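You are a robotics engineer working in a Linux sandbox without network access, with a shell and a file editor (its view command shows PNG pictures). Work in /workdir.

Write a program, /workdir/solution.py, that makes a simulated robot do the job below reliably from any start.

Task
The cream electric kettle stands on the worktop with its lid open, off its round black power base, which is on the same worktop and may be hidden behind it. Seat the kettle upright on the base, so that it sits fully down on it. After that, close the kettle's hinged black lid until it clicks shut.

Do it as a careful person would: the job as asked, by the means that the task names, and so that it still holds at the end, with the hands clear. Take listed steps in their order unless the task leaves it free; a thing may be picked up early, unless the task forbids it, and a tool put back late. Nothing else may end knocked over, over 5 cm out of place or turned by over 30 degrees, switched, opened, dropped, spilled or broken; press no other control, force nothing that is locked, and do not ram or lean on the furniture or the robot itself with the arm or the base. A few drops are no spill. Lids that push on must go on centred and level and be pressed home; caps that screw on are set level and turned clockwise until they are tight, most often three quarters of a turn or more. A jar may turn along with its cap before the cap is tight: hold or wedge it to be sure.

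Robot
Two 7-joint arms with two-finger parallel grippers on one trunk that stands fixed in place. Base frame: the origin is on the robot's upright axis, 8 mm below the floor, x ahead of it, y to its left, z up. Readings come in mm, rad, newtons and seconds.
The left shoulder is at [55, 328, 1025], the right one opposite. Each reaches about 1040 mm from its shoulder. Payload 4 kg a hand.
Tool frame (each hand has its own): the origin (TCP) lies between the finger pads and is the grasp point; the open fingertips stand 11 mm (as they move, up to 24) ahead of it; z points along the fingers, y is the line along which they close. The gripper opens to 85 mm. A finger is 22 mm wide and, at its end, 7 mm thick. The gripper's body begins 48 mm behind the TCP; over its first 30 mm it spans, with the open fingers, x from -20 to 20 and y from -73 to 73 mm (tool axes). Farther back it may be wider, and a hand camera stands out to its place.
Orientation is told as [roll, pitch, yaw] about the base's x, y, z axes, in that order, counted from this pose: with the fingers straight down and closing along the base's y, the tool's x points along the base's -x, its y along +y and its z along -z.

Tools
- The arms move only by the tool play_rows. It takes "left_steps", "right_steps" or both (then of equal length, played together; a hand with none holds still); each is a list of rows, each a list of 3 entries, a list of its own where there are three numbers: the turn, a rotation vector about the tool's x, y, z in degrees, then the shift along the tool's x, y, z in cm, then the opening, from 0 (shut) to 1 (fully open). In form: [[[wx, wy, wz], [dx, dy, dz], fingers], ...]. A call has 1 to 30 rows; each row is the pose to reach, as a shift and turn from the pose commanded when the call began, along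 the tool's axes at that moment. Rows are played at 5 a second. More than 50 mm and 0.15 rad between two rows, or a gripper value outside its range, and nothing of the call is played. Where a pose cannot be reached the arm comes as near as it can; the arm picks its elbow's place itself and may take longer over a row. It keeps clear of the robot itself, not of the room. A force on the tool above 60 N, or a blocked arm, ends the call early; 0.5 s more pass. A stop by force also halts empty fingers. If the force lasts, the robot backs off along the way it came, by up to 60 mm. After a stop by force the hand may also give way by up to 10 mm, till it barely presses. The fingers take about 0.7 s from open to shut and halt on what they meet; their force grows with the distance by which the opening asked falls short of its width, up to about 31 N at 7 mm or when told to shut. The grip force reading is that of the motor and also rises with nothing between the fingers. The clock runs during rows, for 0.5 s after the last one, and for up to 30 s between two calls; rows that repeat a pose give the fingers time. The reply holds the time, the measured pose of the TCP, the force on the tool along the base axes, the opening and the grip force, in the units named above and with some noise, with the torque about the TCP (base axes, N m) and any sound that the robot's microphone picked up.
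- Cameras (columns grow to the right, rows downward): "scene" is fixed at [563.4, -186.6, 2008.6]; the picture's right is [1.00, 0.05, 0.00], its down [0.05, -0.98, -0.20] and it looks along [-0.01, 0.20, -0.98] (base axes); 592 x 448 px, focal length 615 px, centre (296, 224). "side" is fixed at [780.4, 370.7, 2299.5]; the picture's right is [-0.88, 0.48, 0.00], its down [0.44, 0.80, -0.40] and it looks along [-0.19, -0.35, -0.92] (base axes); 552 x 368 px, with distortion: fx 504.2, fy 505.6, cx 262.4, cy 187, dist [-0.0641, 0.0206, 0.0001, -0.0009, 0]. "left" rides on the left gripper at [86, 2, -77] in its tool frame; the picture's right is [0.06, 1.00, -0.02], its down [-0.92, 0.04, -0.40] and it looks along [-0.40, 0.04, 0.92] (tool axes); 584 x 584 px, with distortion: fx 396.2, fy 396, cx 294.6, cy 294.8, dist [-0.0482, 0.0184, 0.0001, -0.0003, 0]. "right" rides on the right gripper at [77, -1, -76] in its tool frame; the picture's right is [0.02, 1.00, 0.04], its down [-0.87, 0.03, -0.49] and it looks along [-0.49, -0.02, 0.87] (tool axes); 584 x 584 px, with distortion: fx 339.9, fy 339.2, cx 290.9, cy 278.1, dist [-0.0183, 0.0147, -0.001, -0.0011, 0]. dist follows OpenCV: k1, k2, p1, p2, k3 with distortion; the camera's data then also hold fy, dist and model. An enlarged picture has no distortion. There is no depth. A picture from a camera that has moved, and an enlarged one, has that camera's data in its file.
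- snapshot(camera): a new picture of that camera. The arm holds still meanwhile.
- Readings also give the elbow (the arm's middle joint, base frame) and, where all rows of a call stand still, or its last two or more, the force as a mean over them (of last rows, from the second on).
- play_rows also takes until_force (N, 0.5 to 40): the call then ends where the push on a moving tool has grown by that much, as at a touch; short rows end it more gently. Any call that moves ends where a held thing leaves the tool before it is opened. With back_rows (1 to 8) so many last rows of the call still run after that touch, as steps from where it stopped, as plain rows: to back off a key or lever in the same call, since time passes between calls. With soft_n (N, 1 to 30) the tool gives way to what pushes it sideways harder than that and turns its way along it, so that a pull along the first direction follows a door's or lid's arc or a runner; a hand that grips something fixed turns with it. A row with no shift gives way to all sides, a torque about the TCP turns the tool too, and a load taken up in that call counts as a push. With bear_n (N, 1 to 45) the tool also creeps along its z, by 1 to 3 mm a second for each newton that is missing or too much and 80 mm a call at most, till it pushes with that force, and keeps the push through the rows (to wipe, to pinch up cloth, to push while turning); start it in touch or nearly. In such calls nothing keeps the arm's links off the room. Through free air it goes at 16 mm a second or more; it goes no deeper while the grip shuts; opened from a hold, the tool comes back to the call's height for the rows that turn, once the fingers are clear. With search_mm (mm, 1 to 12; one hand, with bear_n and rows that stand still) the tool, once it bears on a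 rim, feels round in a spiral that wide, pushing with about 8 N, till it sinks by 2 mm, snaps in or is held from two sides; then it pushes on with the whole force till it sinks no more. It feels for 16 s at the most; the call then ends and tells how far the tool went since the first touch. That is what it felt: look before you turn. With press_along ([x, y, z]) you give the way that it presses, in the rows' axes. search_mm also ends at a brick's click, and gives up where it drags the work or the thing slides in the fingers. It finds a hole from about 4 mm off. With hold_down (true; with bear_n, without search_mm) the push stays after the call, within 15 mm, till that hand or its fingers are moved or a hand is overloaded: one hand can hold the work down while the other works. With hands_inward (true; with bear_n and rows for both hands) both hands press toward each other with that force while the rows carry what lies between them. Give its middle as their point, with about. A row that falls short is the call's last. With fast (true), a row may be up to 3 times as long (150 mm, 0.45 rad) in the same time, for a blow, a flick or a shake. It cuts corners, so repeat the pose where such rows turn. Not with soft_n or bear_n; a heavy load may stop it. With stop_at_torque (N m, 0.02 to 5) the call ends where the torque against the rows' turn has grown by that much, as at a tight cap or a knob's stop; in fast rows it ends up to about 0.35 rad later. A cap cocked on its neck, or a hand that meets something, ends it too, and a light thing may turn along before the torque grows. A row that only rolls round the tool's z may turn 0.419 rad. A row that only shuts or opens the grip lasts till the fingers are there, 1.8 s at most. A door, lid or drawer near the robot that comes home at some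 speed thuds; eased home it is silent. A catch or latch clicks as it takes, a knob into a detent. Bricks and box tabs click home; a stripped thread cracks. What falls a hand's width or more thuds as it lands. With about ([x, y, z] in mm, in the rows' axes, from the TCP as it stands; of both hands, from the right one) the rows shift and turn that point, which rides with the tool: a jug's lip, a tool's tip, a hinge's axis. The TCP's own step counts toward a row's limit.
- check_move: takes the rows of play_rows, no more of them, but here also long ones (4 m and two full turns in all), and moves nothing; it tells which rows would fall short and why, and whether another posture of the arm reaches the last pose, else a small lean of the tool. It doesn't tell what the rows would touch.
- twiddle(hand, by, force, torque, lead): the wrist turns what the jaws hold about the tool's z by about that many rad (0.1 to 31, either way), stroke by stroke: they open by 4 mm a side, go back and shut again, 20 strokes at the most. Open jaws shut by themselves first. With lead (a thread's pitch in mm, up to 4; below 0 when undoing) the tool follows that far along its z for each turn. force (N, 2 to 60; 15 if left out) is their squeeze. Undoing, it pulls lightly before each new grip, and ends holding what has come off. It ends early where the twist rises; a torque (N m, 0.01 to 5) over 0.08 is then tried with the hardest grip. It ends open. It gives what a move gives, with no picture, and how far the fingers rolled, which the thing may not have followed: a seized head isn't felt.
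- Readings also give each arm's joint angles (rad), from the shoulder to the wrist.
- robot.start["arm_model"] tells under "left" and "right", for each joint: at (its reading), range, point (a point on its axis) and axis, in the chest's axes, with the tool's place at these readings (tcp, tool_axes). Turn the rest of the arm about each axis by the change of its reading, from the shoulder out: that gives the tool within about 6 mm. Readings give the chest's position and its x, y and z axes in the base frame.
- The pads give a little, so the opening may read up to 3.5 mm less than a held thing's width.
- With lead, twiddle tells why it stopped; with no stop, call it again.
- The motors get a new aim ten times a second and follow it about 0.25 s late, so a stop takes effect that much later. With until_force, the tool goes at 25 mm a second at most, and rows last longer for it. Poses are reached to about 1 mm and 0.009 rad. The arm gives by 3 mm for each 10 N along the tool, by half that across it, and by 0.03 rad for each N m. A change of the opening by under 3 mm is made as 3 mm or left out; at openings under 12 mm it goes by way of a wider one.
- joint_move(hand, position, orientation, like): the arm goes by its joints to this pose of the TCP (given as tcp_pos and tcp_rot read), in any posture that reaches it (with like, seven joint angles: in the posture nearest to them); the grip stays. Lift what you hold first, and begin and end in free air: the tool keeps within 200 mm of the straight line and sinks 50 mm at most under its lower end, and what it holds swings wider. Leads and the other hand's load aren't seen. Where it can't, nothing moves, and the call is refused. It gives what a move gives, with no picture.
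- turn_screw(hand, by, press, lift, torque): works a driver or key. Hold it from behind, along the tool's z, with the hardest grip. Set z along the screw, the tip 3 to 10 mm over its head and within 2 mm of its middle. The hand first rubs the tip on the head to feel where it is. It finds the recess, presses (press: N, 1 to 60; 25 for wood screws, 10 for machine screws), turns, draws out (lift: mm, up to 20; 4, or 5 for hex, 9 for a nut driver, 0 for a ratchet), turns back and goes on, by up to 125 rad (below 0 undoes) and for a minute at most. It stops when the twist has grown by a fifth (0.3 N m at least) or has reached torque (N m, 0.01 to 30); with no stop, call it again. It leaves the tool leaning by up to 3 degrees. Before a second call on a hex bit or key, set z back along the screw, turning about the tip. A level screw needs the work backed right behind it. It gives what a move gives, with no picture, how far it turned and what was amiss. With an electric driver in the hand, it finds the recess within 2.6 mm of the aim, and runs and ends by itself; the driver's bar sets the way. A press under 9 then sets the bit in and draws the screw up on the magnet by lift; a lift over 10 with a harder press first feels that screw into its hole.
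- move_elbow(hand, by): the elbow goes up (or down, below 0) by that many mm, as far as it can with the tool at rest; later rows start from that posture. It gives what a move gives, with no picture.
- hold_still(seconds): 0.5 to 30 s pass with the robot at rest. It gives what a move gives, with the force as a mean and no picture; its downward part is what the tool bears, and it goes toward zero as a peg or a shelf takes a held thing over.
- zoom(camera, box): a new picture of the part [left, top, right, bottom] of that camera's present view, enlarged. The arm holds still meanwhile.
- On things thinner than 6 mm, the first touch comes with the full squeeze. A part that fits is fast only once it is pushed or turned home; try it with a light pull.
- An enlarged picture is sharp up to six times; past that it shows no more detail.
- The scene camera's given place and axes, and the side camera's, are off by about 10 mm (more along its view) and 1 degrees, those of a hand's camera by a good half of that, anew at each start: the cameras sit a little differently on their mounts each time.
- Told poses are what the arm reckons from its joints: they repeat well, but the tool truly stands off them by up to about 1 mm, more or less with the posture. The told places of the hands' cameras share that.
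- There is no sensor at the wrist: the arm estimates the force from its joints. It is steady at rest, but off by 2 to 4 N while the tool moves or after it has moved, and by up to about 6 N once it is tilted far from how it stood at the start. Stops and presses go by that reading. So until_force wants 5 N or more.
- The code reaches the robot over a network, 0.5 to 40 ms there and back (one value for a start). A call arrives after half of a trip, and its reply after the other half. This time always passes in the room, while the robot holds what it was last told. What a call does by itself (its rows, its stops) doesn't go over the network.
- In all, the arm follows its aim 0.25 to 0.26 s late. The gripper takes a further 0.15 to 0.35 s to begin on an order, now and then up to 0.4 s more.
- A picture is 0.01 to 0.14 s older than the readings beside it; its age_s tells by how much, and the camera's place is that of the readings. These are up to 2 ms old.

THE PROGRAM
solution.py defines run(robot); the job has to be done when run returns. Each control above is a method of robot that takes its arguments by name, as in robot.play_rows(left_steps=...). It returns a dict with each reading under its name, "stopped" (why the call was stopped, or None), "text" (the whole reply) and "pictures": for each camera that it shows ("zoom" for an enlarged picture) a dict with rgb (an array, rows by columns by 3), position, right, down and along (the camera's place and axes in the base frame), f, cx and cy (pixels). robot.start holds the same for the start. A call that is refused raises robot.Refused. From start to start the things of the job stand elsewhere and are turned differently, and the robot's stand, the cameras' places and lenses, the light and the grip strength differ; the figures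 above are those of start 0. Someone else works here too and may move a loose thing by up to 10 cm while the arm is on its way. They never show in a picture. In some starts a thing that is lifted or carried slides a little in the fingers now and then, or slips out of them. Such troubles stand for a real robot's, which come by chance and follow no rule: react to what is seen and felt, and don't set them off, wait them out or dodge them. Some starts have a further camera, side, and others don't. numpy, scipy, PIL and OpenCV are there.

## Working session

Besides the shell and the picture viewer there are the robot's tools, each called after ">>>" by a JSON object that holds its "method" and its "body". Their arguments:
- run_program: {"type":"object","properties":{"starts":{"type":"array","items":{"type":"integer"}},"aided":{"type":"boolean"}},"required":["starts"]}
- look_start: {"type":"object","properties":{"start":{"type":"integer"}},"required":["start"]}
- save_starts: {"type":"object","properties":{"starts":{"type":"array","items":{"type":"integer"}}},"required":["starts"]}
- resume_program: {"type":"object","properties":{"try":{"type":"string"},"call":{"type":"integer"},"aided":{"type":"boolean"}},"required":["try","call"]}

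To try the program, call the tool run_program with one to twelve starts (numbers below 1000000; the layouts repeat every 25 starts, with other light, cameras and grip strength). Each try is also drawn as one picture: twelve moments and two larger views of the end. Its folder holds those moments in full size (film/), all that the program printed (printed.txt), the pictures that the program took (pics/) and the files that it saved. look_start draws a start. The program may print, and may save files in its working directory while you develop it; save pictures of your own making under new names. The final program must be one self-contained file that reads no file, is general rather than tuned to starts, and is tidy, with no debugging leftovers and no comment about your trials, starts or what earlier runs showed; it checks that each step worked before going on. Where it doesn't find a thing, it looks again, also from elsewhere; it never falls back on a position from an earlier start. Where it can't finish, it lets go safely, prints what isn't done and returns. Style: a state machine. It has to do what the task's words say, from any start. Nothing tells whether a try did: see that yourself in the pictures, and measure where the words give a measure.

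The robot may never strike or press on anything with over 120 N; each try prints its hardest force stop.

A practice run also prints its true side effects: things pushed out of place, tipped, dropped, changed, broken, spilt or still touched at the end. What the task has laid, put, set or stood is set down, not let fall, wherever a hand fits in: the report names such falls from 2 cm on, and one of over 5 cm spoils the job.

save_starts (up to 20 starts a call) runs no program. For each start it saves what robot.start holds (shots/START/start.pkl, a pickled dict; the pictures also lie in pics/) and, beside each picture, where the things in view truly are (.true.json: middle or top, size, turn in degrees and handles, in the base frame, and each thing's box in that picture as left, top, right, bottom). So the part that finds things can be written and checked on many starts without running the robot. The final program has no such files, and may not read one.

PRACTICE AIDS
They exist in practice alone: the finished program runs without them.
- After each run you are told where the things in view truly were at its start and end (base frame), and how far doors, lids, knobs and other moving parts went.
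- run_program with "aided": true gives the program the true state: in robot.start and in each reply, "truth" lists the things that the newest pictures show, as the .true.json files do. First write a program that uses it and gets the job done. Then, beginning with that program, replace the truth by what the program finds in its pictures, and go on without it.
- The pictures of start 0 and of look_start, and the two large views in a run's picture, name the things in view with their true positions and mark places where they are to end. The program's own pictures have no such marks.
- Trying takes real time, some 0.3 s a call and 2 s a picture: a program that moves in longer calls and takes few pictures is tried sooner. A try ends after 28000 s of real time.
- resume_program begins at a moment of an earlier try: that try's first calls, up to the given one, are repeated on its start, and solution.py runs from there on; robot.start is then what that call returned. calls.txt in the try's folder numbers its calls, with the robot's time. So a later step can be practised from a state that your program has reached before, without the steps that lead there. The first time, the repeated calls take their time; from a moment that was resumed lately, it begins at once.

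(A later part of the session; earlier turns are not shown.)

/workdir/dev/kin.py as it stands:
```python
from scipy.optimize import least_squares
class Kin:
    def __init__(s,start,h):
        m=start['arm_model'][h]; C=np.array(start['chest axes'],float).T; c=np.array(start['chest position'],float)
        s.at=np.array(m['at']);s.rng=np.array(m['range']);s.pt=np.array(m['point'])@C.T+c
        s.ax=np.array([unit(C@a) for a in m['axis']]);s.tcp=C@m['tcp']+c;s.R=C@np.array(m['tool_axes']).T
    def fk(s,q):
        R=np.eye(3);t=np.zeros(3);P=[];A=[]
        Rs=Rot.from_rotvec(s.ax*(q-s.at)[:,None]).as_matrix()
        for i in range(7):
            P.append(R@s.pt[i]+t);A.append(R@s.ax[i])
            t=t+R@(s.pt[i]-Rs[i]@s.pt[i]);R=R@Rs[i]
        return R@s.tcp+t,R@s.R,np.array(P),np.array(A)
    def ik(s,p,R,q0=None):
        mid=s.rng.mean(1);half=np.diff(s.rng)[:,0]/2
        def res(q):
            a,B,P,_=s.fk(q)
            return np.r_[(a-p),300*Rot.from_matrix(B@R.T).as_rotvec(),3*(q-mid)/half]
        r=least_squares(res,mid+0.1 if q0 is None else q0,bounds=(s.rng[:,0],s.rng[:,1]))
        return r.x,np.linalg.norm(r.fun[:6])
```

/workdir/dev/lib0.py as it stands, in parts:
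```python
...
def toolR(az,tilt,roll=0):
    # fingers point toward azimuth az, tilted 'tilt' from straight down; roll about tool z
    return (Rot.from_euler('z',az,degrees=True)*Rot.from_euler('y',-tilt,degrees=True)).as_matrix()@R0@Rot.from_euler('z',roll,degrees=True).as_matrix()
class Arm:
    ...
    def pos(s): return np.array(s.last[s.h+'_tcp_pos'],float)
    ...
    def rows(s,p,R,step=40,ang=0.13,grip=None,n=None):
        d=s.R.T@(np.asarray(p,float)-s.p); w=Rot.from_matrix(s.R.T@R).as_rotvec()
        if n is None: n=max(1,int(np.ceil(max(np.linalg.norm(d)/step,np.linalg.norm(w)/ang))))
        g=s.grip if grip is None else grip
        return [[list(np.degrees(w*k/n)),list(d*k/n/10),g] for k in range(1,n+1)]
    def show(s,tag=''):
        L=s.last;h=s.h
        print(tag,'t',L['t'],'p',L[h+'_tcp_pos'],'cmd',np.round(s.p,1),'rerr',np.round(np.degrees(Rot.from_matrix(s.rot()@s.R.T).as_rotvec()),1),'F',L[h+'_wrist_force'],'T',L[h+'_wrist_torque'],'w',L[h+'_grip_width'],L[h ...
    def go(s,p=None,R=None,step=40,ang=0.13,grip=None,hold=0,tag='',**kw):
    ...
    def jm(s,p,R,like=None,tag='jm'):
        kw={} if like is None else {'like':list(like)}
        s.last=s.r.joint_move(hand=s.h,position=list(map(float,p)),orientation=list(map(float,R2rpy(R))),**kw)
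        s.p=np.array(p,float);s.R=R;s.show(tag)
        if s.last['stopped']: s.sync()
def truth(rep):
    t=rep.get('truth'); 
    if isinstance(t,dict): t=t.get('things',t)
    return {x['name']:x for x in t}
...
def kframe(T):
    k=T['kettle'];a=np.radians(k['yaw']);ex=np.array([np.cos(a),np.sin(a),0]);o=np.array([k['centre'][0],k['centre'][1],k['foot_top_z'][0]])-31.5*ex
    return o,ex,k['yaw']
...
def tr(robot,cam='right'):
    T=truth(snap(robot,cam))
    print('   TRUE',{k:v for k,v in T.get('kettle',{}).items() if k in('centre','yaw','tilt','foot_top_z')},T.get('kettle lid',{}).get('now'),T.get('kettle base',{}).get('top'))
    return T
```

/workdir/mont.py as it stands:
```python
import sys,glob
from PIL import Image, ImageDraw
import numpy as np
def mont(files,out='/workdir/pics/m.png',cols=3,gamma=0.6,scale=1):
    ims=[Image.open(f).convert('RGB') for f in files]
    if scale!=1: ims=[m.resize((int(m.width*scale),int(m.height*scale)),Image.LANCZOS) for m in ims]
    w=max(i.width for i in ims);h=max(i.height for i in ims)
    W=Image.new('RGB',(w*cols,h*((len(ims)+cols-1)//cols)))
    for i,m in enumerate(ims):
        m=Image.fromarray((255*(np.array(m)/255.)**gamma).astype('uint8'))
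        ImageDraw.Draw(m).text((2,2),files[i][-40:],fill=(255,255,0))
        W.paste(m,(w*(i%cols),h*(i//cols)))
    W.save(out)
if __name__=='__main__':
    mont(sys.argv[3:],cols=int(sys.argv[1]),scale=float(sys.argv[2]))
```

View /workdir/pics/m.png

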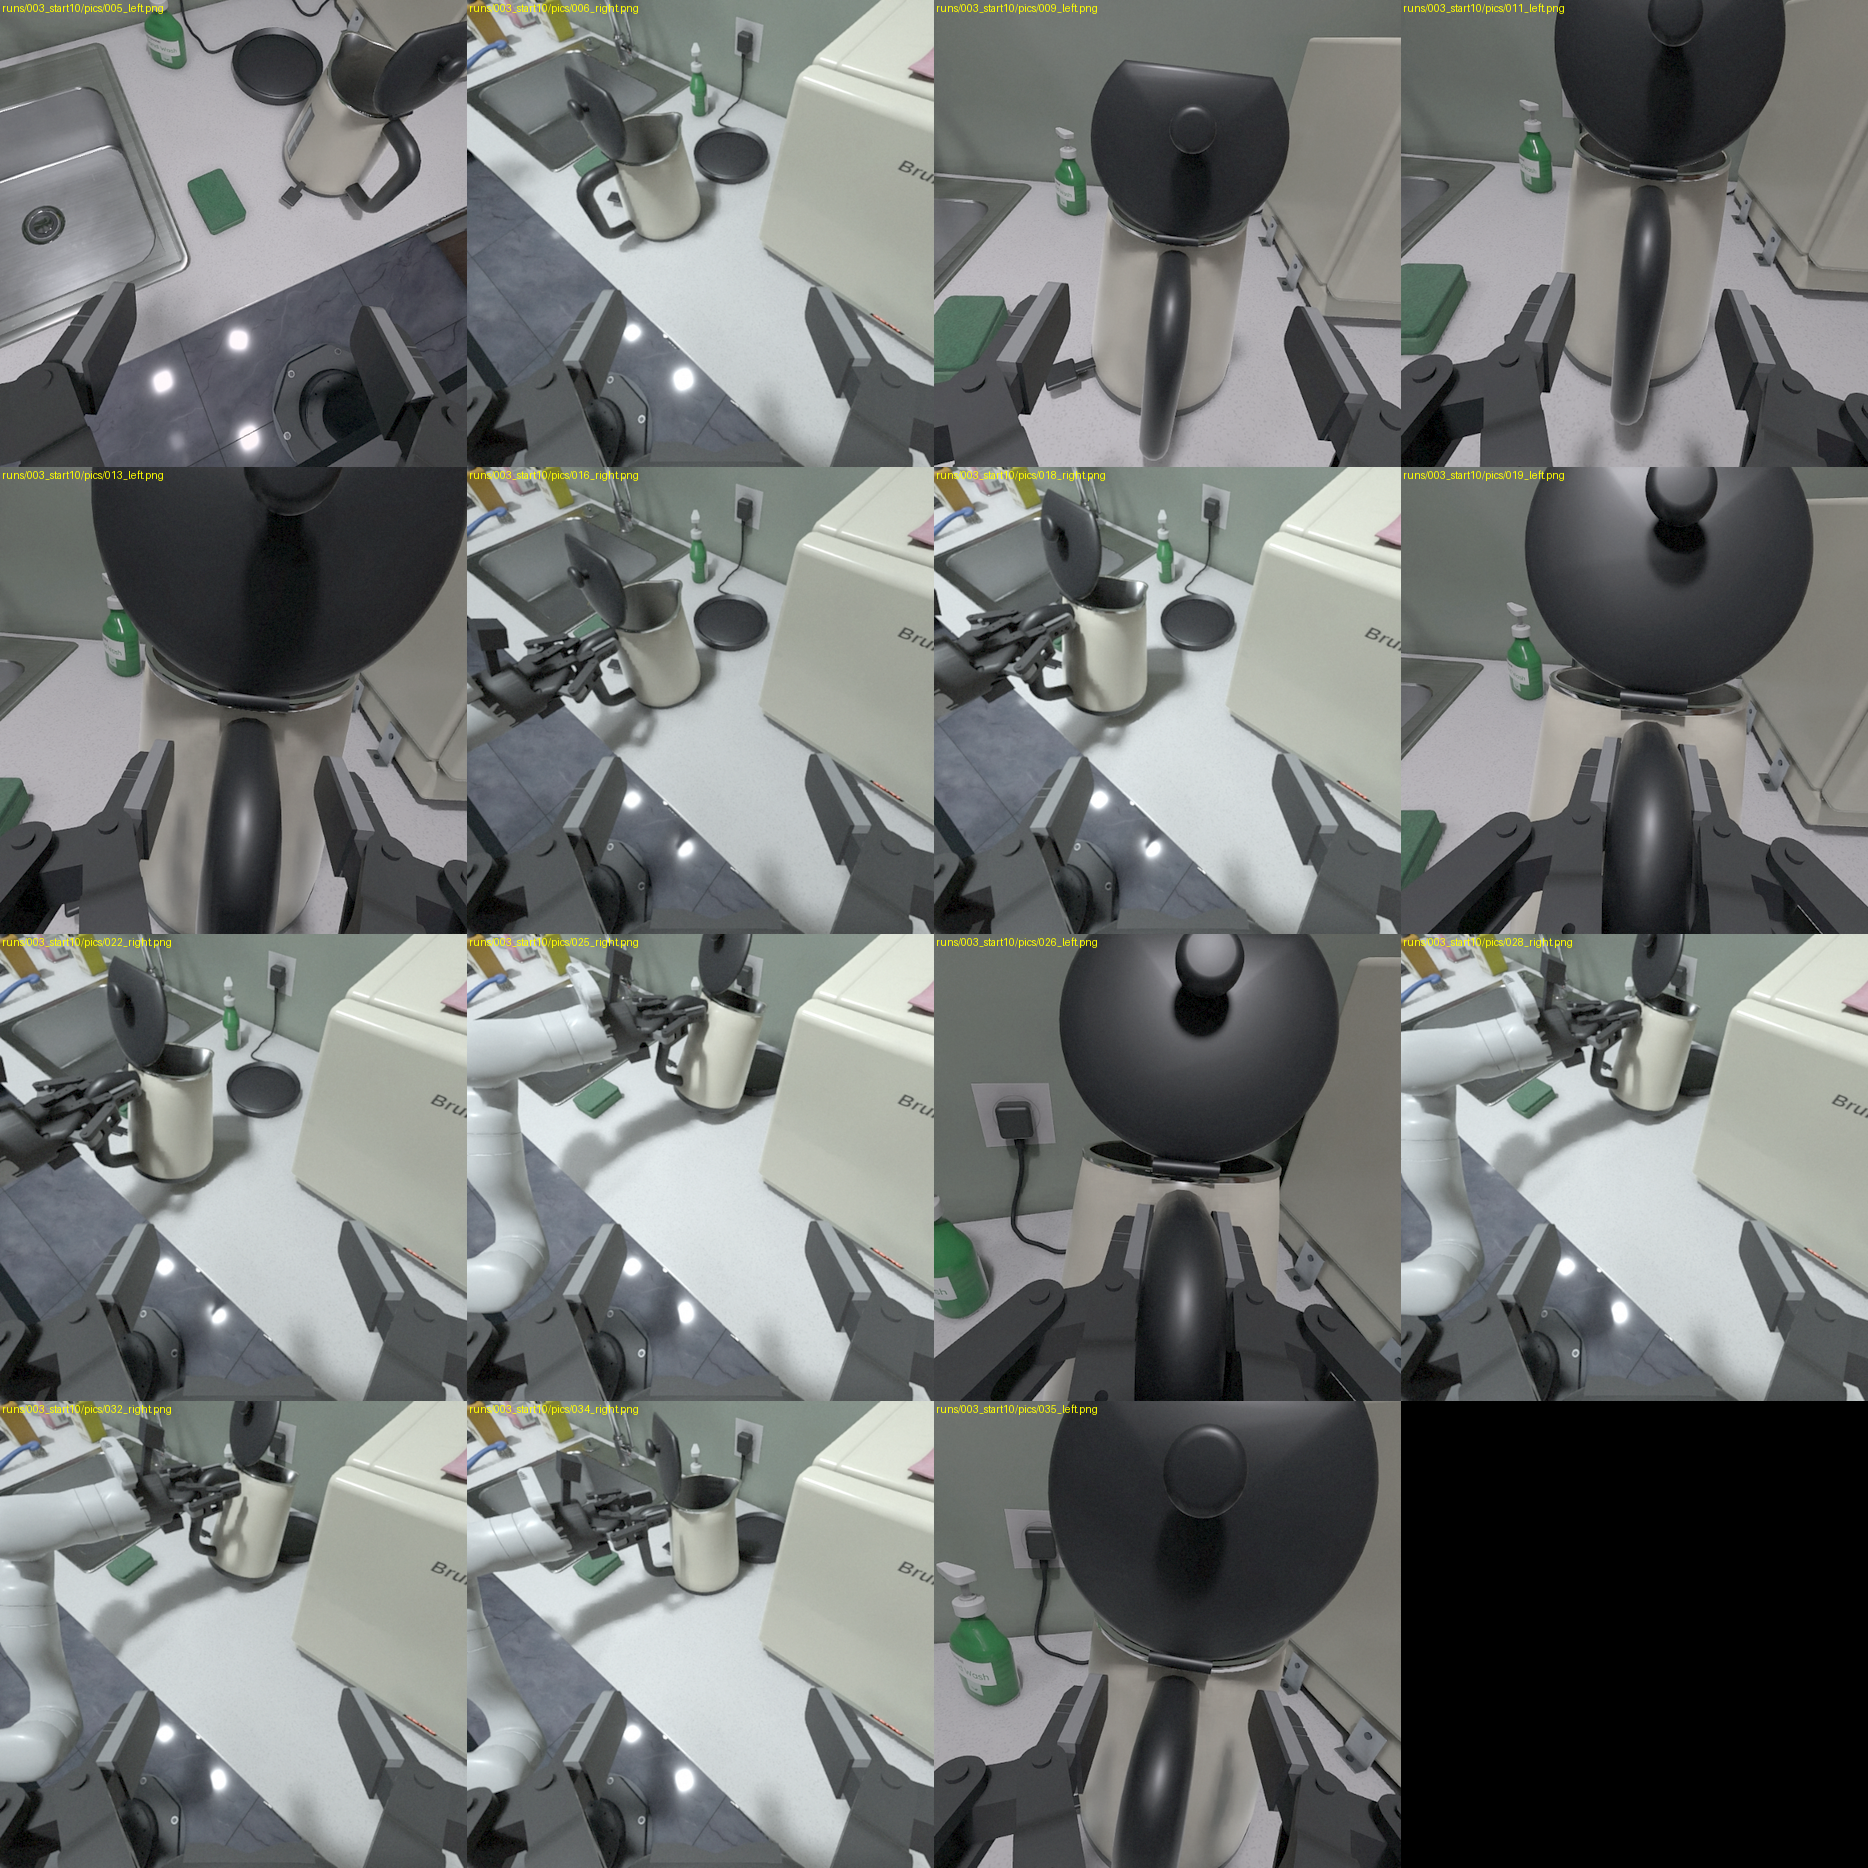

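View /workdir/runs/003_start10/film.png

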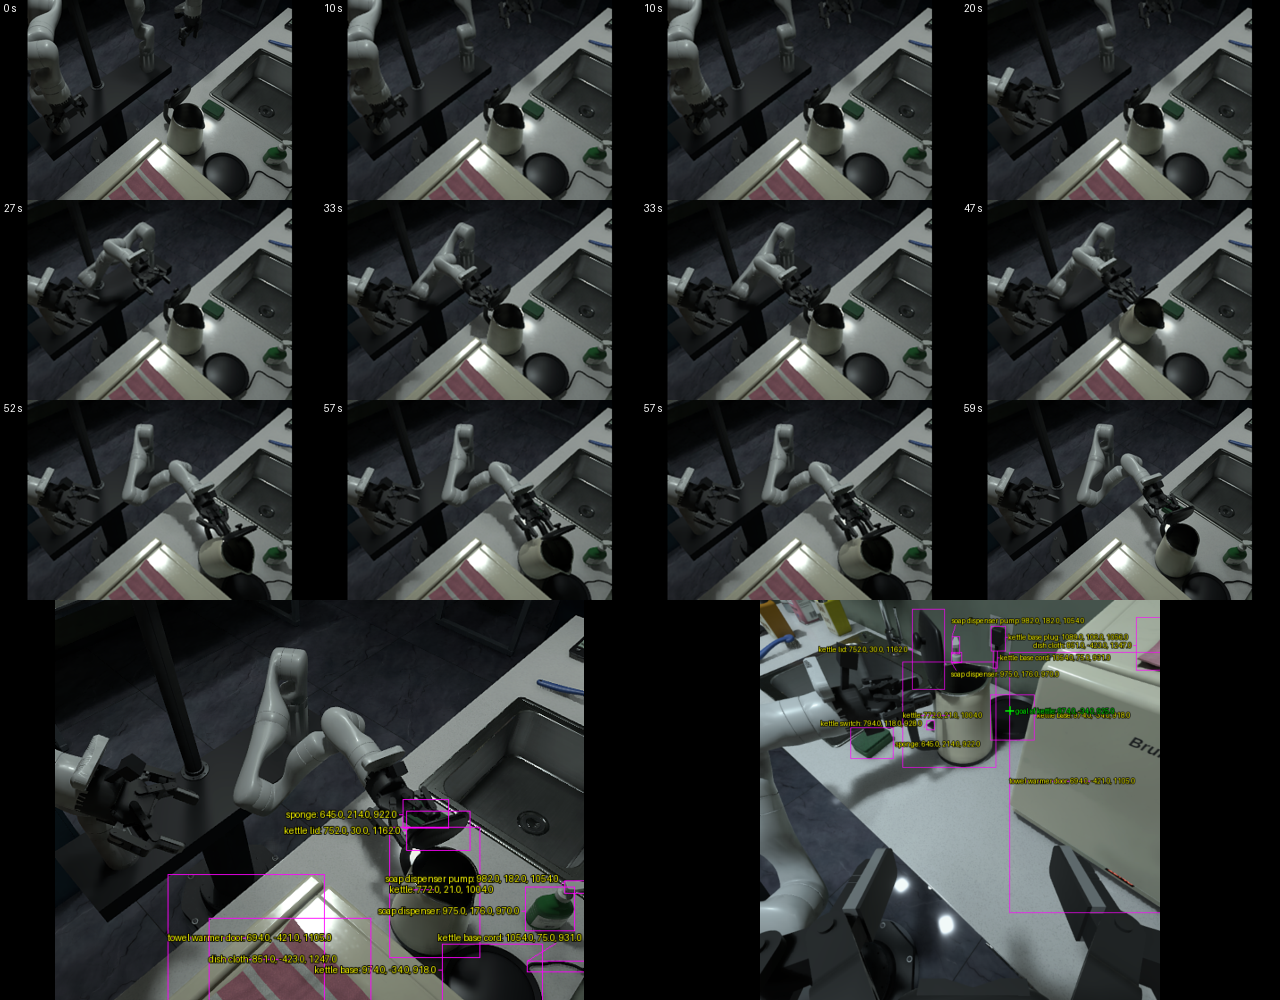

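```bash
cd /workdir && sed -i "s/if not k.startswith(('left_','right_','chest'))/if not k.startswith(('left_','right_','chest','left j','right j','stopped'))/" dev/lib0.py && cat > dev/e3.py <<'E'
def run(robot):
    T=truth(robot.start); o,ex,yaw=kframe(T); b=np.array(T['kettle base']['top'])
    L=Arm(robot,'left');R=Arm(robot,'right');KL=Kin(robot.start,'left');KR=Kin(robot.start,'right')
    for A,K,p,Rm,q0 in ((L,KL,[520,200,1180],toolR(-30,80,180),[0,0.2,0,2.2,0,-1,0]),(R,KR,[560,-290,1250],toolR(65,65,180),None)):
        q,e=K.ik(np.array(p),Rm,None if q0 is None else np.array(q0)); print(q,e)
        A.jm(p,Rm,q)
    tr(robot,'left');T=tr(robot)
    # (name, azimuth offset, tilt, roll, xk, zk, depth, opening)
    for name,da,tilt,roll,xk,zk,dep,op in (('bar45',0,50,180,122,140,0,.6),('deep',0,90,180,92,140,0,.6),('side',-80,85,180,123,125,0,.55),('hook',-80,90,90,86,179,0,.6),('hook60',-55,90,90,86,179,-3,.6)):
        print('=====',name)
        o,ex,yaw=kframe(T)
        G=toolR(yaw+180+da,tilt,roll); g=o+xk*ex+zk*Z+dep*G[:,2]
        pre=g-90*G[:,2]
        L.go(pre,G,grip=op)
        if L.last['left_elbow'][2]<1150:
            L.last=robot.move_elbow(hand='left',by=300);L.show('elbow')
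        L.go(g,G,step=10,until_force=10)
        L.go(grip=0,hold=3);tr(robot)
        L.go(g+45*Z,step=5,hold=3);tr(robot);tr(robot,'left')
        L.go(g+45*Z-30*G[:,2],step=15);L.go(g+45*Z,step=15);tr(robot)
        L.go(g,step=5,hold=2)
        L.go(grip=op,hold=3)
        L.go(pre,step=10);T=tr(robot)
E
cat dev/lib0.py dev/kin.py dev/e3.py > solution.py
```

```text
(no output)
```

>>> {"method": "run_program", "body": {"starts": [10], "aided": true}}

```text
start 10: the program ran to its end; ended at 126 s after 75 calls; force stops 0; side effects: kettle is still touched; picture: runs/004_start10/film.png
truly, at the start (base frame, mm): kettle middle [618.0, -2.0, 1004.0], turned 176.0 degrees; kettle base top [871.0, -14.0, 923.0], turned -1.0 degrees; kettle lid middle [596.0, 0.0, 1162.0], turned to 82.0 degrees (shut 0.0, open 82.0); towel warmer door middle [694.0, -421.0, 1105.0], turned to 0.0 degrees (shut 0.0, open 110.0); sponge middle [645.0, 214.0, 922.0]; kettle switch middle [602.0, 96.0, 928.0], turned to 0.0 degrees (shut 0.0, open 14.0)
truly, at the end (base frame, mm): kettle middle [626.0, -20.0, 1004.0], turned 169.0 degrees; kettle base top [871.0, -14.0, 923.0], turned -1.0 degrees; kettle lid middle [653.0, -26.0, 1108.0], turned to 2.9 degrees (shut 0.0, open 82.0); kettle switch middle [621.0, 79.0, 928.0], turned to 0.0 degrees (shut 0.0, open 14.0); towel warmer door middle [694.0, -421.0, 1105.0], turned to 0.0 degrees (shut 0.0, open 110.0); sponge middle [645.0, 214.0, 922.0]; dish cloth middle [851.0, -423.0, 1247.0], its own corners [[719.0, -286.0, 1247.0], [713.0, -546.0, 1248.0], [975.0, -555.0, 1247.0], [981.0, -295.0, 1249.0]], 100% lying open; kettle base middle [871.0, -14.0, 918.0], turned -91.0 degrees
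truly, parts that move: kettle lid turns from 0 (shut) to 82 (open) degrees: 82 at the start, 2.9 to 82 on the way, 2.9 at the end; towel warmer door turns from 0 (shut) to 110 (open) degrees: 0 at the start, 0 to 0 on the way, 0 at the end; kettle switch turns from 0 (shut) to 14 (open) degrees: 0 at the start, 0 to 0 on the way, 0 at the end; soap dispenser pump slides from 0 (shut) to 12 (open) mm: -0 at the start, -0 to -0 on the way, -0 at the end
5.7  -43.3 1085. ] rerr [ 80.5 -36.3  24. ] F [4.6, 2.2, -2.9] T [-0.33, -0.44, -0.45] w 51.1 0.0 stop None q [-2.382, -0.459, -3.058, 2.384, 2.59, 1.248, -3.063] el [183.0, 188.0, 1402.0] {'left hand out of reach, approached as far as the arm can': 'row 1 (row 1: joint 3, 7 at its end (1 is at the shoulder); short by 10.0 mm and 0.122 rad)'}
 t 108.2 p [562.6, 83.5, 1087.0] cmd [ 562.7   83.5 1087.1] rerr [0.  0.  0.1] F [4.5, 2.2, -2.9] T [-0.32, -0.44, -0.47] w 0.0 30.5 stop None q [-2.382, -0.459, -3.058, 2.384, 2.59, 1.248, -3.063] el [183.0, 188.0, 1402.0] {}
   TRUE {'centre': [641.0, -33.0, 1004.0], 'yaw': -167.0, 'tilt': 0, 'foot_top_z': [906.0, 1102.0]} 81.8 None
 t 116.0 p [586.3, -43.3, 1129.3] cmd [ 585.7  -43.3 1130. ] rerr [0.  0.  0.1] F [4.4, 3.3, -2.6] T [-0.54, -0.43, -0.78] w 0.0 31.0 stop None q [-1.943, -0.525, -2.744, 1.983, 2.257, 0.913, -2.831] el [121.0, 124.8, 1387.0] {}
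   TRUE {'centre': [642.0, -33.0, 1004.0], 'yaw': -167.0, 'tilt': 0, 'foot_top_z': [906.0, 1102.0]} 81.8 None
   TRUE {'centre': [642.0, -33.0, 1004.0], 'yaw': -167.0, 'tilt': 0, 'foot_top_z': [906.0, 1102.0]} 81.8 None
 t 117.2 p [563.7, -23.0, 1129.8] cmd [ 563.4  -23.2 1130. ] rerr [-0. -0.  0.] F [4.1, 1.6, -1.7] T [-0.4, -0.45, -0.46] w 0.0 30.7 stop None q [-1.93, -0.476, -2.759, 2.077, 2.269, 0.965, -2.852] el [112.0, 140.9, 1398.1] {}
 t 118.4 p [586.3, -43.4, 1129.6] cmd [ 585.7  -43.3 1130. ] rerr [0.  0.  0.1] F [3.9, 1.5, -0.6] T [-0.47, -0.19, -0.34] w 0.0 30.6 stop None q [-1.946, -0.525, -2.747, 1.983, 2.255, 0.915, -2.827] el [121.9, 125.0, 1387.9] {}
   TRUE {'centre': [642.0, -33.0, 1004.0], 'yaw': -167.0, 'tilt': 0, 'foot_top_z': [906.0, 1102.0]} 81.8 None
 t 121.1 p [585.7, -43.1, 1108.0] cmd [ 585.7  -43.3 1085. ] rerr [-1.5 -1.3  0.2] F [0.7, -0.3, 29.5] T [-0.35, -0.03, -0.13] w 0.0 30.9 stop None q [-1.962, -0.588, -2.765, 2.009, 2.299, 0.995, -2.943] el [133.0, 105.1, 1373.2] {}
 t 123.9 p [586.6, -42.4, 1107.5] cmd [ 585.7  -43.3 1085. ] rerr [-1.5 -1.1  0.1] F [4.7, -1.1, -2.5] T [-0.52, -0.55, -0.09] w 50.9 0.0 stop None q [-1.953, -0.588, -2.752, 2.011, 2.3, 0.986, -2.948] el [132.1, 104.8, 1373.9] {}
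 t 126.3 p [518.9, 16.8, 1085.6] cmd [ 518.8   17.  1085. ] rerr [ 0.  -0.1  0.1] F [4.8, 1.9, -0.5] T [-0.22, -0.25, -0.63] w 50.9 0.2 stop None q [-1.899, -0.513, -2.773, 2.297, 2.321, 1.147, -3.051] el [110.0, 127.0, 1390.0] {}
   TRUE {'centre': [626.0, -20.0, 1004.0], 'yaw': 169.0, 'tilt': 0, 'foot_top_z': [906.0, 1102.0]} 2.9 None
```

```bash
cd /workdir && cat runs/004_start10/printed.txt | sed 's/ cmd [^]]*\] rerr[^]]*\]//; s/ T \[[^]]*\]//; s/stop None//' | cut -c1-290 | head -68;  python3 mont.py 5 0.6 $(ls runs/004_start10/pics/*right.png | grep -v 000_ | sed -n '2,3p;6,7p;10,11p;14,15p;19p;21p')
```

```text
[ 0.01115759 -0.09021726  0.11994428  2.39246748  0.97000533 -0.77941318
 -0.66465844] 0.029896433929491747
jm t 8.7 p [519.9, 199.9, 1180.2] F [3.3, 1.7, -0.9] w 85.2 0.0  q [-0.002, -0.091, 0.108, 2.391, 0.972, -0.778, -0.672] el [22.0, 334.9, 1443.8] {}
[-1.25183559  0.65960491 -1.40768256  1.38407972 -0.40841333  1.13346538
  1.28962083] 0.012834886529877625
jm t 20.6 p [560.0, -290.3, 1250.5] F [0.2, 1.7, -1.1] w 85.2 0.1  q [-1.251, 0.656, -1.407, 1.381, -0.407, 1.138, 1.286] el [129.1, -572.0, 1361.9] {}
   TRUE {'centre': [618.0, -2.0, 1004.0], 'yaw': 176.0, 'tilt': 0, 'foot_top_z': [906.0, 1102.0]} 82.0 [871.0, -14.0, 923.0]
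   TRUE {'centre': [618.0, -2.0, 1004.0], 'yaw': 176.0, 'tilt': 0, 'foot_top_z': [906.0, 1102.0]} 82.0 [871.0, -14.0, 923.0]
===== bar45
 t 23.2 p [459.3, 9.3, 1103.3] F [4.9, 1.1, -1.0] w 51.1 0.1  q [-1.061, -0.586, -1.538, 1.848, -0.201, 0.538, -0.515] el [-66.0, 128.1, 1372.2] {}
 t 27.3 p [528.1, 4.8, 1045.6] F [3.8, -0.5, -0.5] w 51.1 0.0  q [-1.419, -0.609, -1.848, 1.848, -0.295, 0.337, -0.419] el [10.0, 89.1, 1365.9] {}
 t 29.2 p [527.5, 4.8, 1045.6] F [1.9, 0.6, -0.6] w 22.8 37.5  q [-1.417, -0.609, -1.847, 1.848, -0.295, 0.339, -0.419] el [8.9, 89.0, 1366.2] {}
   TRUE {'centre': [618.0, -2.0, 1004.0], 'yaw': 176.0, 'tilt': 0, 'foot_top_z': [906.0, 1102.0]} 81.9 None
 t 32.2 p [527.6, 4.4, 1093.5] F [6.0, 1.2, 0.1] w 24.0 37.9  q [-1.365, -0.562, -1.768, 1.763, -0.223, 0.459, -0.447] el [0.0, 108.0, 1378.2] {}
   TRUE {'centre': [596.0, 0.0, 1004.0], 'yaw': 176.0, 'tilt': 0, 'foot_top_z': [906.0, 1102.0]} 81.9 None
   TRUE {'centre': [596.0, 0.0, 1004.0], 'yaw': 176.0, 'tilt': 0, 'foot_top_z': [906.0, 1102.0]} 81.9 None
 t 33.5 p [504.6, 6.1, 1110.0] F [3.2, -1.0, -10.2] w 24.0 38.1  q [-1.26, -0.539, -1.682, 1.754, -0.195, 0.538, -0.468] el [-20.0, 123.1, 1381.8] {}
 t 34.7 p [527.4, 4.6, 1093.2] F [3.8, 1.4, -0.4] w 24.0 37.7  q [-1.353, -0.569, -1.759, 1.777, -0.227, 0.438, -0.447] el [-3.0, 105.9, 1376.1] {}
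   TRUE {'centre': [596.0, -1.0, 1004.0], 'yaw': 176.0, 'tilt': 0, 'foot_top_z': [906.0, 1102.0]} 81.9 None
 t 37.4 p [527.9, 3.7, 1055.0] F [3.3, -0.2, 12.3] w 21.6 29.1  q [-1.41, -0.602, -1.836, 1.826, -0.269, 0.368, -0.44] el [8.0, 92.0, 1368.0] {}
 t 40.3 p [527.9, 4.2, 1056.7] F [3.0, 0.9, -0.7] w 51.6 0.0  q [-1.415, -0.597, -1.836, 1.813, -0.267, 0.391, -0.433] el [9.0, 93.9, 1369.1] {}
 t 42.8 p [458.4, 9.6, 1103.8] F [5.2, 1.0, 0.0] w 51.6 0.0  q [-1.056, -0.579, -1.536, 1.85, -0.197, 0.536, -0.515] el [-66.0, 131.1, 1373.1] {}
   TRUE {'centre': [591.0, 0.0, 1004.0], 'yaw': 176.0, 'tilt': 0, 'foot_top_z': [906.0, 1102.0]} 81.7 [871.0, -14.0, 923.0]
===== deep
 t 48.8 p [441.5, 10.5, 1045.9] F [3.5, -0.2, -1.0] w 51.6 0.1  q [-1.651, -0.679, -2.822, 2.323, 1.951, 1.325, -3.068] el [63.9, 63.9, 1351.0] {}
 t 53.0 p [530.4, 4.2, 1045.8] F [3.1, 2.2, -3.0] w 51.6 0.0  q [-1.864, -0.71, -2.777, 2.199, 2.171, 1.225, -3.065] el [123.0, 61.1, 1341.9] {}
 t 54.9 p [530.3, 4.3, 1045.9] F [2.5, 1.7, -3.4] w 21.1 28.6  q [-1.864, -0.709, -2.777, 2.199, 2.173, 1.225, -3.063] el [123.1, 61.1, 1343.1] {}
   TRUE {'centre': [591.0, 0.0, 1004.0], 'yaw': 176.0, 'tilt': 0, 'foot_top_z': [906.0, 1102.0]} 81.7 None
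 t 57.9 p [530.3, 4.6, 1089.2] F [4.6, -0.2, -9.8] w 21.1 28.5  q [-1.847, -0.576, -2.759, 2.178, 2.15, 1.147, -2.92] el [105.9, 102.9, 1376.1] {}
   TRUE {'centre': [582.0, -2.0, 1024.0], 'yaw': 175.0, 'tilt': 11, 'foot_top_z': [907.0, 1142.0]} 81.6 None
   TRUE {'centre': [582.0, -2.0, 1024.0], 'yaw': 175.0, 'tilt': 11, 'foot_top_z': [907.0, 1142.0]} 81.6 None
 t 59.2 p [500.5, 6.4, 1090.5] F [4.0, 1.4, -9.6] w 21.1 28.4  q [-1.73, -0.572, -2.704, 2.225, 2.089, 1.166, -2.936] el [79.0, 99.9, 1377.0] {}
 t 60.5 p [530.6, 4.6, 1090.7] F [4.9, 0.7, -11.6] w 21.1 28.7  q [-1.784, -0.595, -2.672, 2.178, 2.154, 1.114, -2.951] el [93.0, 93.0, 1372.2] {}
   TRUE {'centre': [583.0, -2.0, 1026.0], 'yaw': 175.0, 'tilt': 10, 'foot_top_z': [909.0, 1143.0]} 81.6 None
 t 63.3 p [529.8, 4.0, 1054.2] F [0.5, -1.1, 12.0] w 20.9 28.7  q [-1.861, -0.7, -2.775, 2.196, 2.169, 1.234, -3.054] el [120.9, 64.1, 1345.0] {}
 t 66.0 p [529.9, 4.0, 1054.4] F [4.3, 0.3, -0.3] w 50.9 0.0  q [-1.855, -0.71, -2.768, 2.197, 2.169, 1.244, -3.067] el [119.9, 59.8, 1342.1] {}
 t 68.4 p [440.3, 10.3, 1046.3] F [4.6, -0.2, -1.6] w 50.9 0.0  q [-1.665, -0.672, -2.845, 2.321, 1.944, 1.335, -3.054] el [67.1, 66.0, 1353.1] {}
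   TRUE {'centre': [594.0, -2.0, 1004.0], 'yaw': 176.0, 'tilt': 0, 'foot_top_z': [906.0, 1102.0]} 81.8 [871.0, -14.0, 923.0]
===== side
[('left hand out of reach, approached as far as the arm can', 'row 1 (row 1: joint 3, 7 at its end (1 is at the shoulder); short by 5.0 mm and 0.07 rad)')]
 t 69.8 p [442.8, 13.8, 1046.9] F [3.4, 1.4, -2.6] w 46.8 0.0  q [-1.861, -0.639, -3.058, 2.388, 2.049, 1.463, -3.056] el [113.9, 84.0, 1362.0] {'left hand out of reach, approached as far as the arm can': 'row 1 (row 1: joint 3, 7 at its end (1 is at the shoulder); short by 5.0 mm and 0.07
[('left hand out of reach, approached as far as the arm can', 'row 1 (row 1: joint 3, 7 at its end (1 is at the shoulder); short by 5.0 mm and 0.105 rad)')]
 t 70.5 p [442.9, 14.1, 1047.6] F [4.0, 0.0, -1.7] w 46.8 0.0  q [-1.866, -0.634, -3.053, 2.403, 2.077, 1.463, -3.07] el [114.8, 86.1, 1363.1] {'left hand out of reach, approached as far as the arm can': 'row 1 (row 1: joint 3, 7 at its end (1 is at the shoulder); short by 5.0 mm and 0.105
 t 72.7 p [442.7, 13.5, 1046.7] F [4.4, 0.6, -0.3] w 0.0 27.5  q [-1.864, -0.639, -3.051, 2.402, 2.075, 1.464, -3.072] el [115.1, 83.9, 1361.9] {}
   TRUE {'centre': [594.0, -2.0, 1004.0], 'yaw': 176.0, 'tilt': 0, 'foot_top_z': [906.0, 1102.0]} 81.8 None
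 t 76.6 p [502.9, 3.9, 1075.8] F [2.6, 1.4, -2.3] w 0.0 27.6  q [-1.801, -0.59, -2.742, 2.285, 2.231, 1.201, -3.037] el [97.1, 95.9, 1373.1] {}
   TRUE {'centre': [627.0, -5.0, 1004.0], 'yaw': 176.0, 'tilt': 0, 'foot_top_z': [906.0, 1102.0]} 81.9 None
   TRUE {'centre': [627.0, -5.0, 1004.0], 'yaw': 176.0, 'tilt': 0, 'foot_top_z': [906.0, 1102.0]} 81.9 None
 t 77.6 p [499.6, 32.8, 1078.5] F [5.1, 2.1, -2.5] w 0.0 27.0  q [-1.887, -0.548, -2.805, 2.372, 2.29, 1.267, -3.068] el [111.9, 114.9, 1383.2] {}
 t 78.6 p [502.4, 3.2, 1075.0] F [5.8, 1.5, -2.2] w 0.0 27.5  q [-1.847, -0.585, -2.806, 2.286, 2.225, 1.234, -3.016] el [106.1, 100.1, 1375.0] {}
   TRUE {'centre': [627.0, -5.0, 1004.0], 'yaw': 176.0, 'tilt': 0, 'foot_top_z': [906.0, 1102.0]} 81.9 None
 t 81.3 p [502.5, 3.4, 1030.7] F [2.0, 1.7, -1.2] w 0.0 27.5  q [-2.035, -0.703, -3.056, 2.307, 2.236, 1.436, -3.067] el [165.9, 77.9, 1344.9] {}
 t 83.4 p [503.0, 3.8, 1030.8] F [3.4, -0.3, -1.6] w 46.8 0.0  q [-2.037, -0.703, -3.054, 2.309, 2.239, 1.435, -3.067] el [165.9, 77.9, 1344.9] {}
[('left hand out of reach, approached as far as the arm can', 'row 2 (row 2: joint 3, 7 at its end (1 is at the shoulder); short by 10.0 mm and 0.0 rad)')]
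 t 84.4 p [501.5, 11.1, 1032.9] F [4.6, -0.2, -2.1] w 46.8 0.0  q [-2.039, -0.686, -3.049, 2.33, 2.248, 1.428, -3.068] el [164.2, 83.0, 1350.0] {'left hand out of reach, approached as far as the arm can': 'row 2 (row 2: joint 3, 7 at its end (1 is at the shoulder); short by 10.0 mm and 0.0
   TRUE {'centre': [629.0, -6.0, 1004.0], 'yaw': 176.0, 'tilt': 0, 'foot_top_z': [906.0, 1102.0]} 81.9 None
===== hook
[('left hand out of reach, approached as far as the arm can', 'row 1 (row 1: joint 3, 7 at its end (1 is at the shoulder); short by 7.0 mm and 0.122 rad)')]
 t 85.6 p [502.4, 11.7, 1032.9] F [3.4, 0.1, -1.9] w 50.9 0.1  q [-2.04, -0.686, -3.047, 2.332, 2.251, 1.428, -3.07] el [165.0, 84.1, 1350.1] {'left hand out of reach, approached as far as the arm can': 'row 1 (row 1: joint 3, 7 at its end (1 is at the shoulder); short by 7.0 mm and 0.122 
[('left hand out of reach, approached as far as the arm can', 'row 1 (row 1: joint 3, 7 at its end (1 is at the shoulder); short by 5.0 mm and 0.122 rad)')]
 t 86.3 p [502.4, 11.6, 1033.2] F [4.8, -0.2, -1.6] w 50.9 0.0  q [-2.042, -0.674, -3.049, 2.33, 2.248, 1.408, -3.06] el [163.1, 88.1, 1352.9] {'left hand out of reach, approached as far as the arm can': 'row 1 (row 1: joint 3, 7 at its end (1 is at the shoulder); short by 5.0 mm and 0.122
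 t 88.3 p [502.3, 11.5, 1033.3] F [4.8, -0.1, -1.6] w 0.0 30.5  q [-2.042, -0.672, -3.049, 2.33, 2.248, 1.408, -3.06] el [162.9, 87.9, 1354.0] {}
   TRUE {'centre': [629.0, -6.0, 1004.0], 'yaw': 176.0, 'tilt': 0, 'foot_top_z': [906.0, 1102.0]} 81.9 None
 t 94.4 p [574.2, -2.7, 1130.9] F [4.3, 1.4, -1.8] w 0.0 29.5  q [-1.944, -0.48, -2.716, 2.103, 2.325, 0.974, -2.857] el [116.0, 140.0, 1397.0] {}
   TRUE {'centre': [646.0, -16.0, 1004.0], 'yaw': -177.0, 'tilt': 0, 'foot_top_z': [906.0, 1102.0]} 81.8 None
   TRUE {'centre': [646.0, -16.0, 1004.0], 'yaw': -177.0, 'tilt': 0, 'foot_top_z': [906.0, 1102.0]} 81.8 None
 t 95.6 p [571.0, 27.7, 1130.8] F [3.5, 1.5, -2.3] w 0.0 29.9  q [-1.969, -0.443, -2.691, 2.183, 2.409, 0.995, -2.925] el [115.0, 154.1, 1404.0] {}
 t 96.9 p [573.8, -2.2, 1130.7] F [4.8, 1.9, -2.8] w 0.0 30.6  q [-1.946, -0.48, -2.717, 2.105, 2.325, 0.976, -2.857] el [116.0, 140.1, 1397.0] {}
```

View /workdir/pics/m.png

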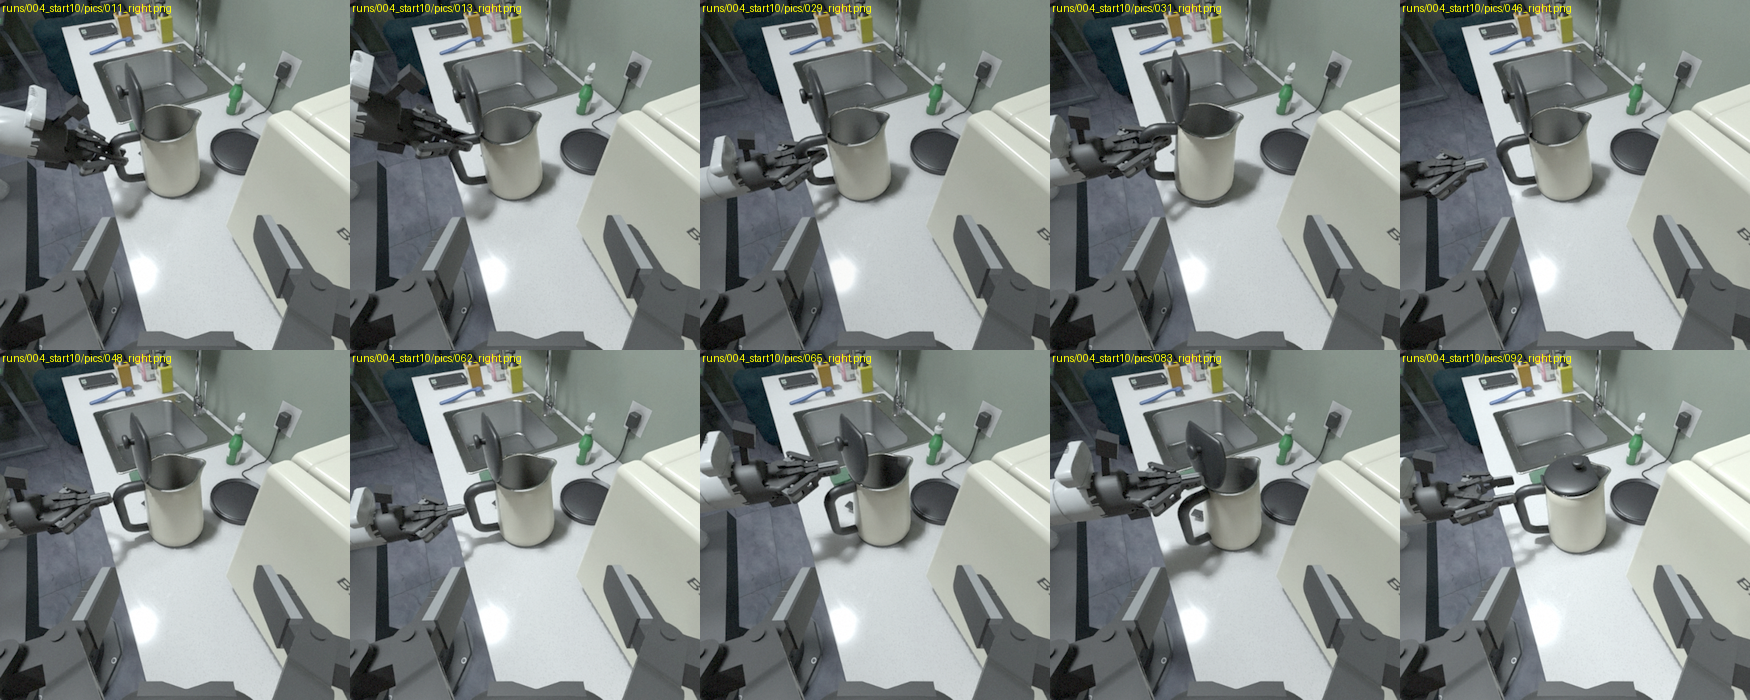

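```bash
cd /workdir && cat >> dev/kin.py <<'E'
    def nat(s,p,R,sign=None):
        best=None
        lo=s.rng[:,0]+0.15;hi=s.rng[:,1]-0.1;lo[1]=0.25;lo[3]=0.1
        def res(q):
            a,B,P,_=s.fk(q)
            return np.r_[(a-p),300*Rot.from_matrix(B@R.T).as_rotvec(),np.array([.5,0,2,0,.7,.3,.7])*q,3*max(0,0.6-q[1])]
        for q5 in (-1.3,0,1.3):
          for q6 in ((-1,1) if sign is None else (sign,)):
            r=least_squares(res,np.array([0,.7,0,1.5,q5,q6,0]),bounds=(lo,hi),max_nfev=60)
            if sign is not None and r.x[5]*sign<0: continue
            if best is None or r.cost<best.cost: best=r
        return best.x,np.linalg.norm(best.fun[:6])
E
cat > dev/e3.py <<'E'
def run(robot):
    T=truth(robot.start); o,ex,yaw=kframe(T); b=np.array(T['kettle base']['top'])
    L=Arm(robot,'left');R=Arm(robot,'right');KL=Kin(robot.start,'left');KR=Kin(robot.start,'right')
    for A,K,p,Rm in ((L,KL,[520,200,1180],toolR(-70,80,180)),(R,KR,[520,-290,1200],toolR(65,70,180))):
        q,e=K.nat(np.array(p),Rm); print(q,e)
        A.jm(p,Rm,q)
    tr(robot,'left');T=tr(robot)
    for name,da,tilt,roll,xk,yk,zk,dep,op in (('side',-80,85,180,123,0,125,0,.55),('hook',-80,90,90,86,0,179,0,.6),('hook60',-55,90,90,86,0,179,-3,.6),('rim',-20,35,180,-21,-57,186,0,.5)):
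        print('=====',name)
        o,ex,yaw=kframe(T)
        G=toolR(yaw+180+da,tilt,roll); g=o+xk*ex+yk*np.cross(Z,ex)+zk*Z+dep*G[:,2]
        pre=g-90*G[:,2]
        if name=='rim':
            G=toolR(yaw+180-60,15,210); pre=g+70*Z; L.go(L.p+[0,80,100]); L.jm(pre+[0,80,30],G,KL.nat(pre+[0,80,30],G)[0])
        L.go(grip=op)
        q,e=KL.nat(pre,G);print(q,e)
        L.jm(pre,G,q)
        print(robot.check_move(left_steps=L.rows(g,G))['text'])
        L.go(g,G,step=10,until_force=10)
        assert np.linalg.norm(L.pos()-g)<8
        L.go(grip=0,hold=3);tr(robot)
        L.go(g+45*Z,step=5,hold=3);tr(robot);tr(robot,'left')
        L.go(g+45*Z-30*ex,step=15);L.go(g+45*Z,step=15);tr(robot)
        L.go(g,step=5,hold=2)
        L.go(grip=op,hold=3)
        L.go(pre,step=10);T=tr(robot)
E
cat dev/lib0.py dev/kin.py dev/e3.py > solution.py
```

```text
(no output)
```

>>> {"method": "run_program", "body": {"starts": [10], "aided": true}}

```text
start 10: the program crashed; ended at 97 s after 54 calls; force stops 0; side effects: none; picture: runs/005_start10/film.png
truly, at the start (base frame, mm): kettle middle [618.0, -2.0, 1004.0], turned 176.0 degrees; kettle base top [871.0, -14.0, 923.0], turned -1.0 degrees; kettle lid middle [596.0, 0.0, 1162.0], turned to 82.0 degrees (shut 0.0, open 82.0); towel warmer door middle [694.0, -421.0, 1105.0], turned to 0.0 degrees (shut 0.0, open 110.0); sponge middle [645.0, 214.0, 922.0]; kettle switch middle [602.0, 96.0, 928.0], turned to 0.0 degrees (shut 0.0, open 14.0)
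truly, at the end (base frame, mm): kettle middle [671.0, -4.0, 1004.0], turned 163.0 degrees; kettle base top [871.0, -14.0, 923.0], turned -1.0 degrees; kettle lid middle [697.0, -13.0, 1108.0], turned to 2.9 degrees (shut 0.0, open 82.0); towel warmer door middle [694.0, -421.0, 1105.0], turned to 0.0 degrees (shut 0.0, open 110.0); sponge middle [645.0, 214.0, 922.0]; kettle switch middle [676.0, 95.0, 928.0], turned to 0.0 degrees (shut 0.0, open 14.0); dish cloth middle [851.0, -423.0, 1247.0], its own corners [[719.0, -286.0, 1247.0], [713.0, -546.0, 1248.0], [975.0, -555.0, 1247.0], [981.0, -295.0, 1249.0]], 100% lying open; soap dispenser pump middle [982.0, 182.0, 1054.0], slid to -0.0 (shut 0.0, open 12.0); kettle base middle [871.0, -14.0, 918.0], turned -91.0 degrees; soap dispenser middle [975.0, 176.0, 970.0], turned -138.0 degrees
truly, parts that move: kettle lid turns from 0 (shut) to 82 (open) degrees: 82 at the start, 2.9 to 82 on the way, 2.9 at the end; towel warmer door turns from 0 (shut) to 110 (open) degrees: 0 at the start, 0 to 0 on the way, 0 at the end; kettle switch turns from 0 (shut) to 14 (open) degrees: 0 at the start, 0 to 0 on the way, 0 at the end; towel warmer switch turns from -7 (shut) to 7 (open) degrees: -7 at the start, -7 to -7 on the way, -7 at the end; soap dispenser pump slides from 0 (shut) to 12 (open) mm: -0 at the start, -0 to -0 on the way, -0 at the end
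0.4, 0.16] w 25.7 37.4 stop None q [-0.026, 0.695, -0.134, 1.66, -1.799, 1.234, 0.834] el [327.9, 342.2, 1348.9] {}
 t 88.0 p [617.9, 14.6, 1130.0] cmd [ 618.    14.8 1130. ] rerr [-0.1 -0.   0.1] F [-0.2, 1.6, -14.2] T [-0.69, 0.26, -0.07] w 25.7 38.0 stop None q [-0.049, 0.648, -0.14, 1.763, -1.806, 1.262, 0.888] el [312.0, 347.9, 1360.9] {}
   TRUE {'centre': [671.0, -4.0, 1049.0], 'yaw': 163.0, 'tilt': 0, 'foot_top_z': [951.0, 1147.0]} 2.9 None
 t 90.8 p [618.1, 14.5, 1085.2] cmd [ 618.    14.8 1085. ] rerr [-0.1 -0.2  0.1] F [-1.8, 2.7, -8.7] T [-0.25, 0.35, 0.23] w 25.7 38.4 stop None q [-0.049, 0.735, -0.141, 1.791, -1.831, 1.288, 1.007] el [340.9, 348.9, 1337.9] {}
 t 92.7 p [617.9, 14.7, 1085.3] cmd [ 618.    14.8 1085. ] rerr [-0.1 -0.   0.1] F [-1.7, 2.9, -6.2] T [-1.04, -0.29, -0.07] w 51.1 0.1 stop None q [-0.049, 0.733, -0.14, 1.791, -1.829, 1.286, 1.002] el [339.9, 349.0, 1338.0] {}
 t 95.0 p [590.2, 100.5, 1084.7] cmd [ 590.1  100.4 1085. ] rerr [-0.1 -0.   0.1] F [-0.8, 2.9, -4.5] T [-0.72, -0.26, -0.07] w 51.1 0.1 stop None q [-0.211, 0.696, -0.089, 1.876, -1.688, 1.431, 1.014] el [322.0, 392.1, 1348.1] {}
   TRUE {'centre': [671.0, -4.0, 1004.0], 'yaw': 163.0, 'tilt': 0, 'foot_top_z': [906.0, 1102.0]} 2.9 None
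===== rim
 t 96.4 p [589.3, 181.0, 1185.0] cmd [ 590.1  180.4 1185. ] rerr [ 0.1  0.  -0. ] F [-0.3, 1.4, -5.0] T [-0.85, -0.21, -0.22] w 51.1 0.0 stop None q [-0.358, 0.539, -0.047, 1.726, -1.55, 1.557, 0.695] el [259.8, 409.9, 1386.0] {}
Traceback (most recent call last):
  File "solution.py", line 108, in run
    G=toolR(yaw+180-60,15,210); pre=g+70*Z; L.go(L.p+[0,80,100]); L.jm(pre+[0,80,30],G,KL.nat(pre+[0,80,30],G)[0])
                                                                  ~~~~^^^^^^^^^^^^^^^^^^^^^^^^^^^^^^^^^^^^^^^^^^^^
  File "solution.py", line 43, in jm
    s.last=s.r.joint_move(hand=s.h,position=list(map(float,p)),orientation=list(map(float,R2rpy(R))),**kw)
           ~~~~~~~~~~~~~~^^^^^^^^^^^^^^^^^^^^^^^^^^^^^^^^^^^^^^^^^^^^^^^^^^^^^^^^^^^^^^^^^^^^^^^^^^^^^^^^^
Refused: it found no way there; nothing moved
```

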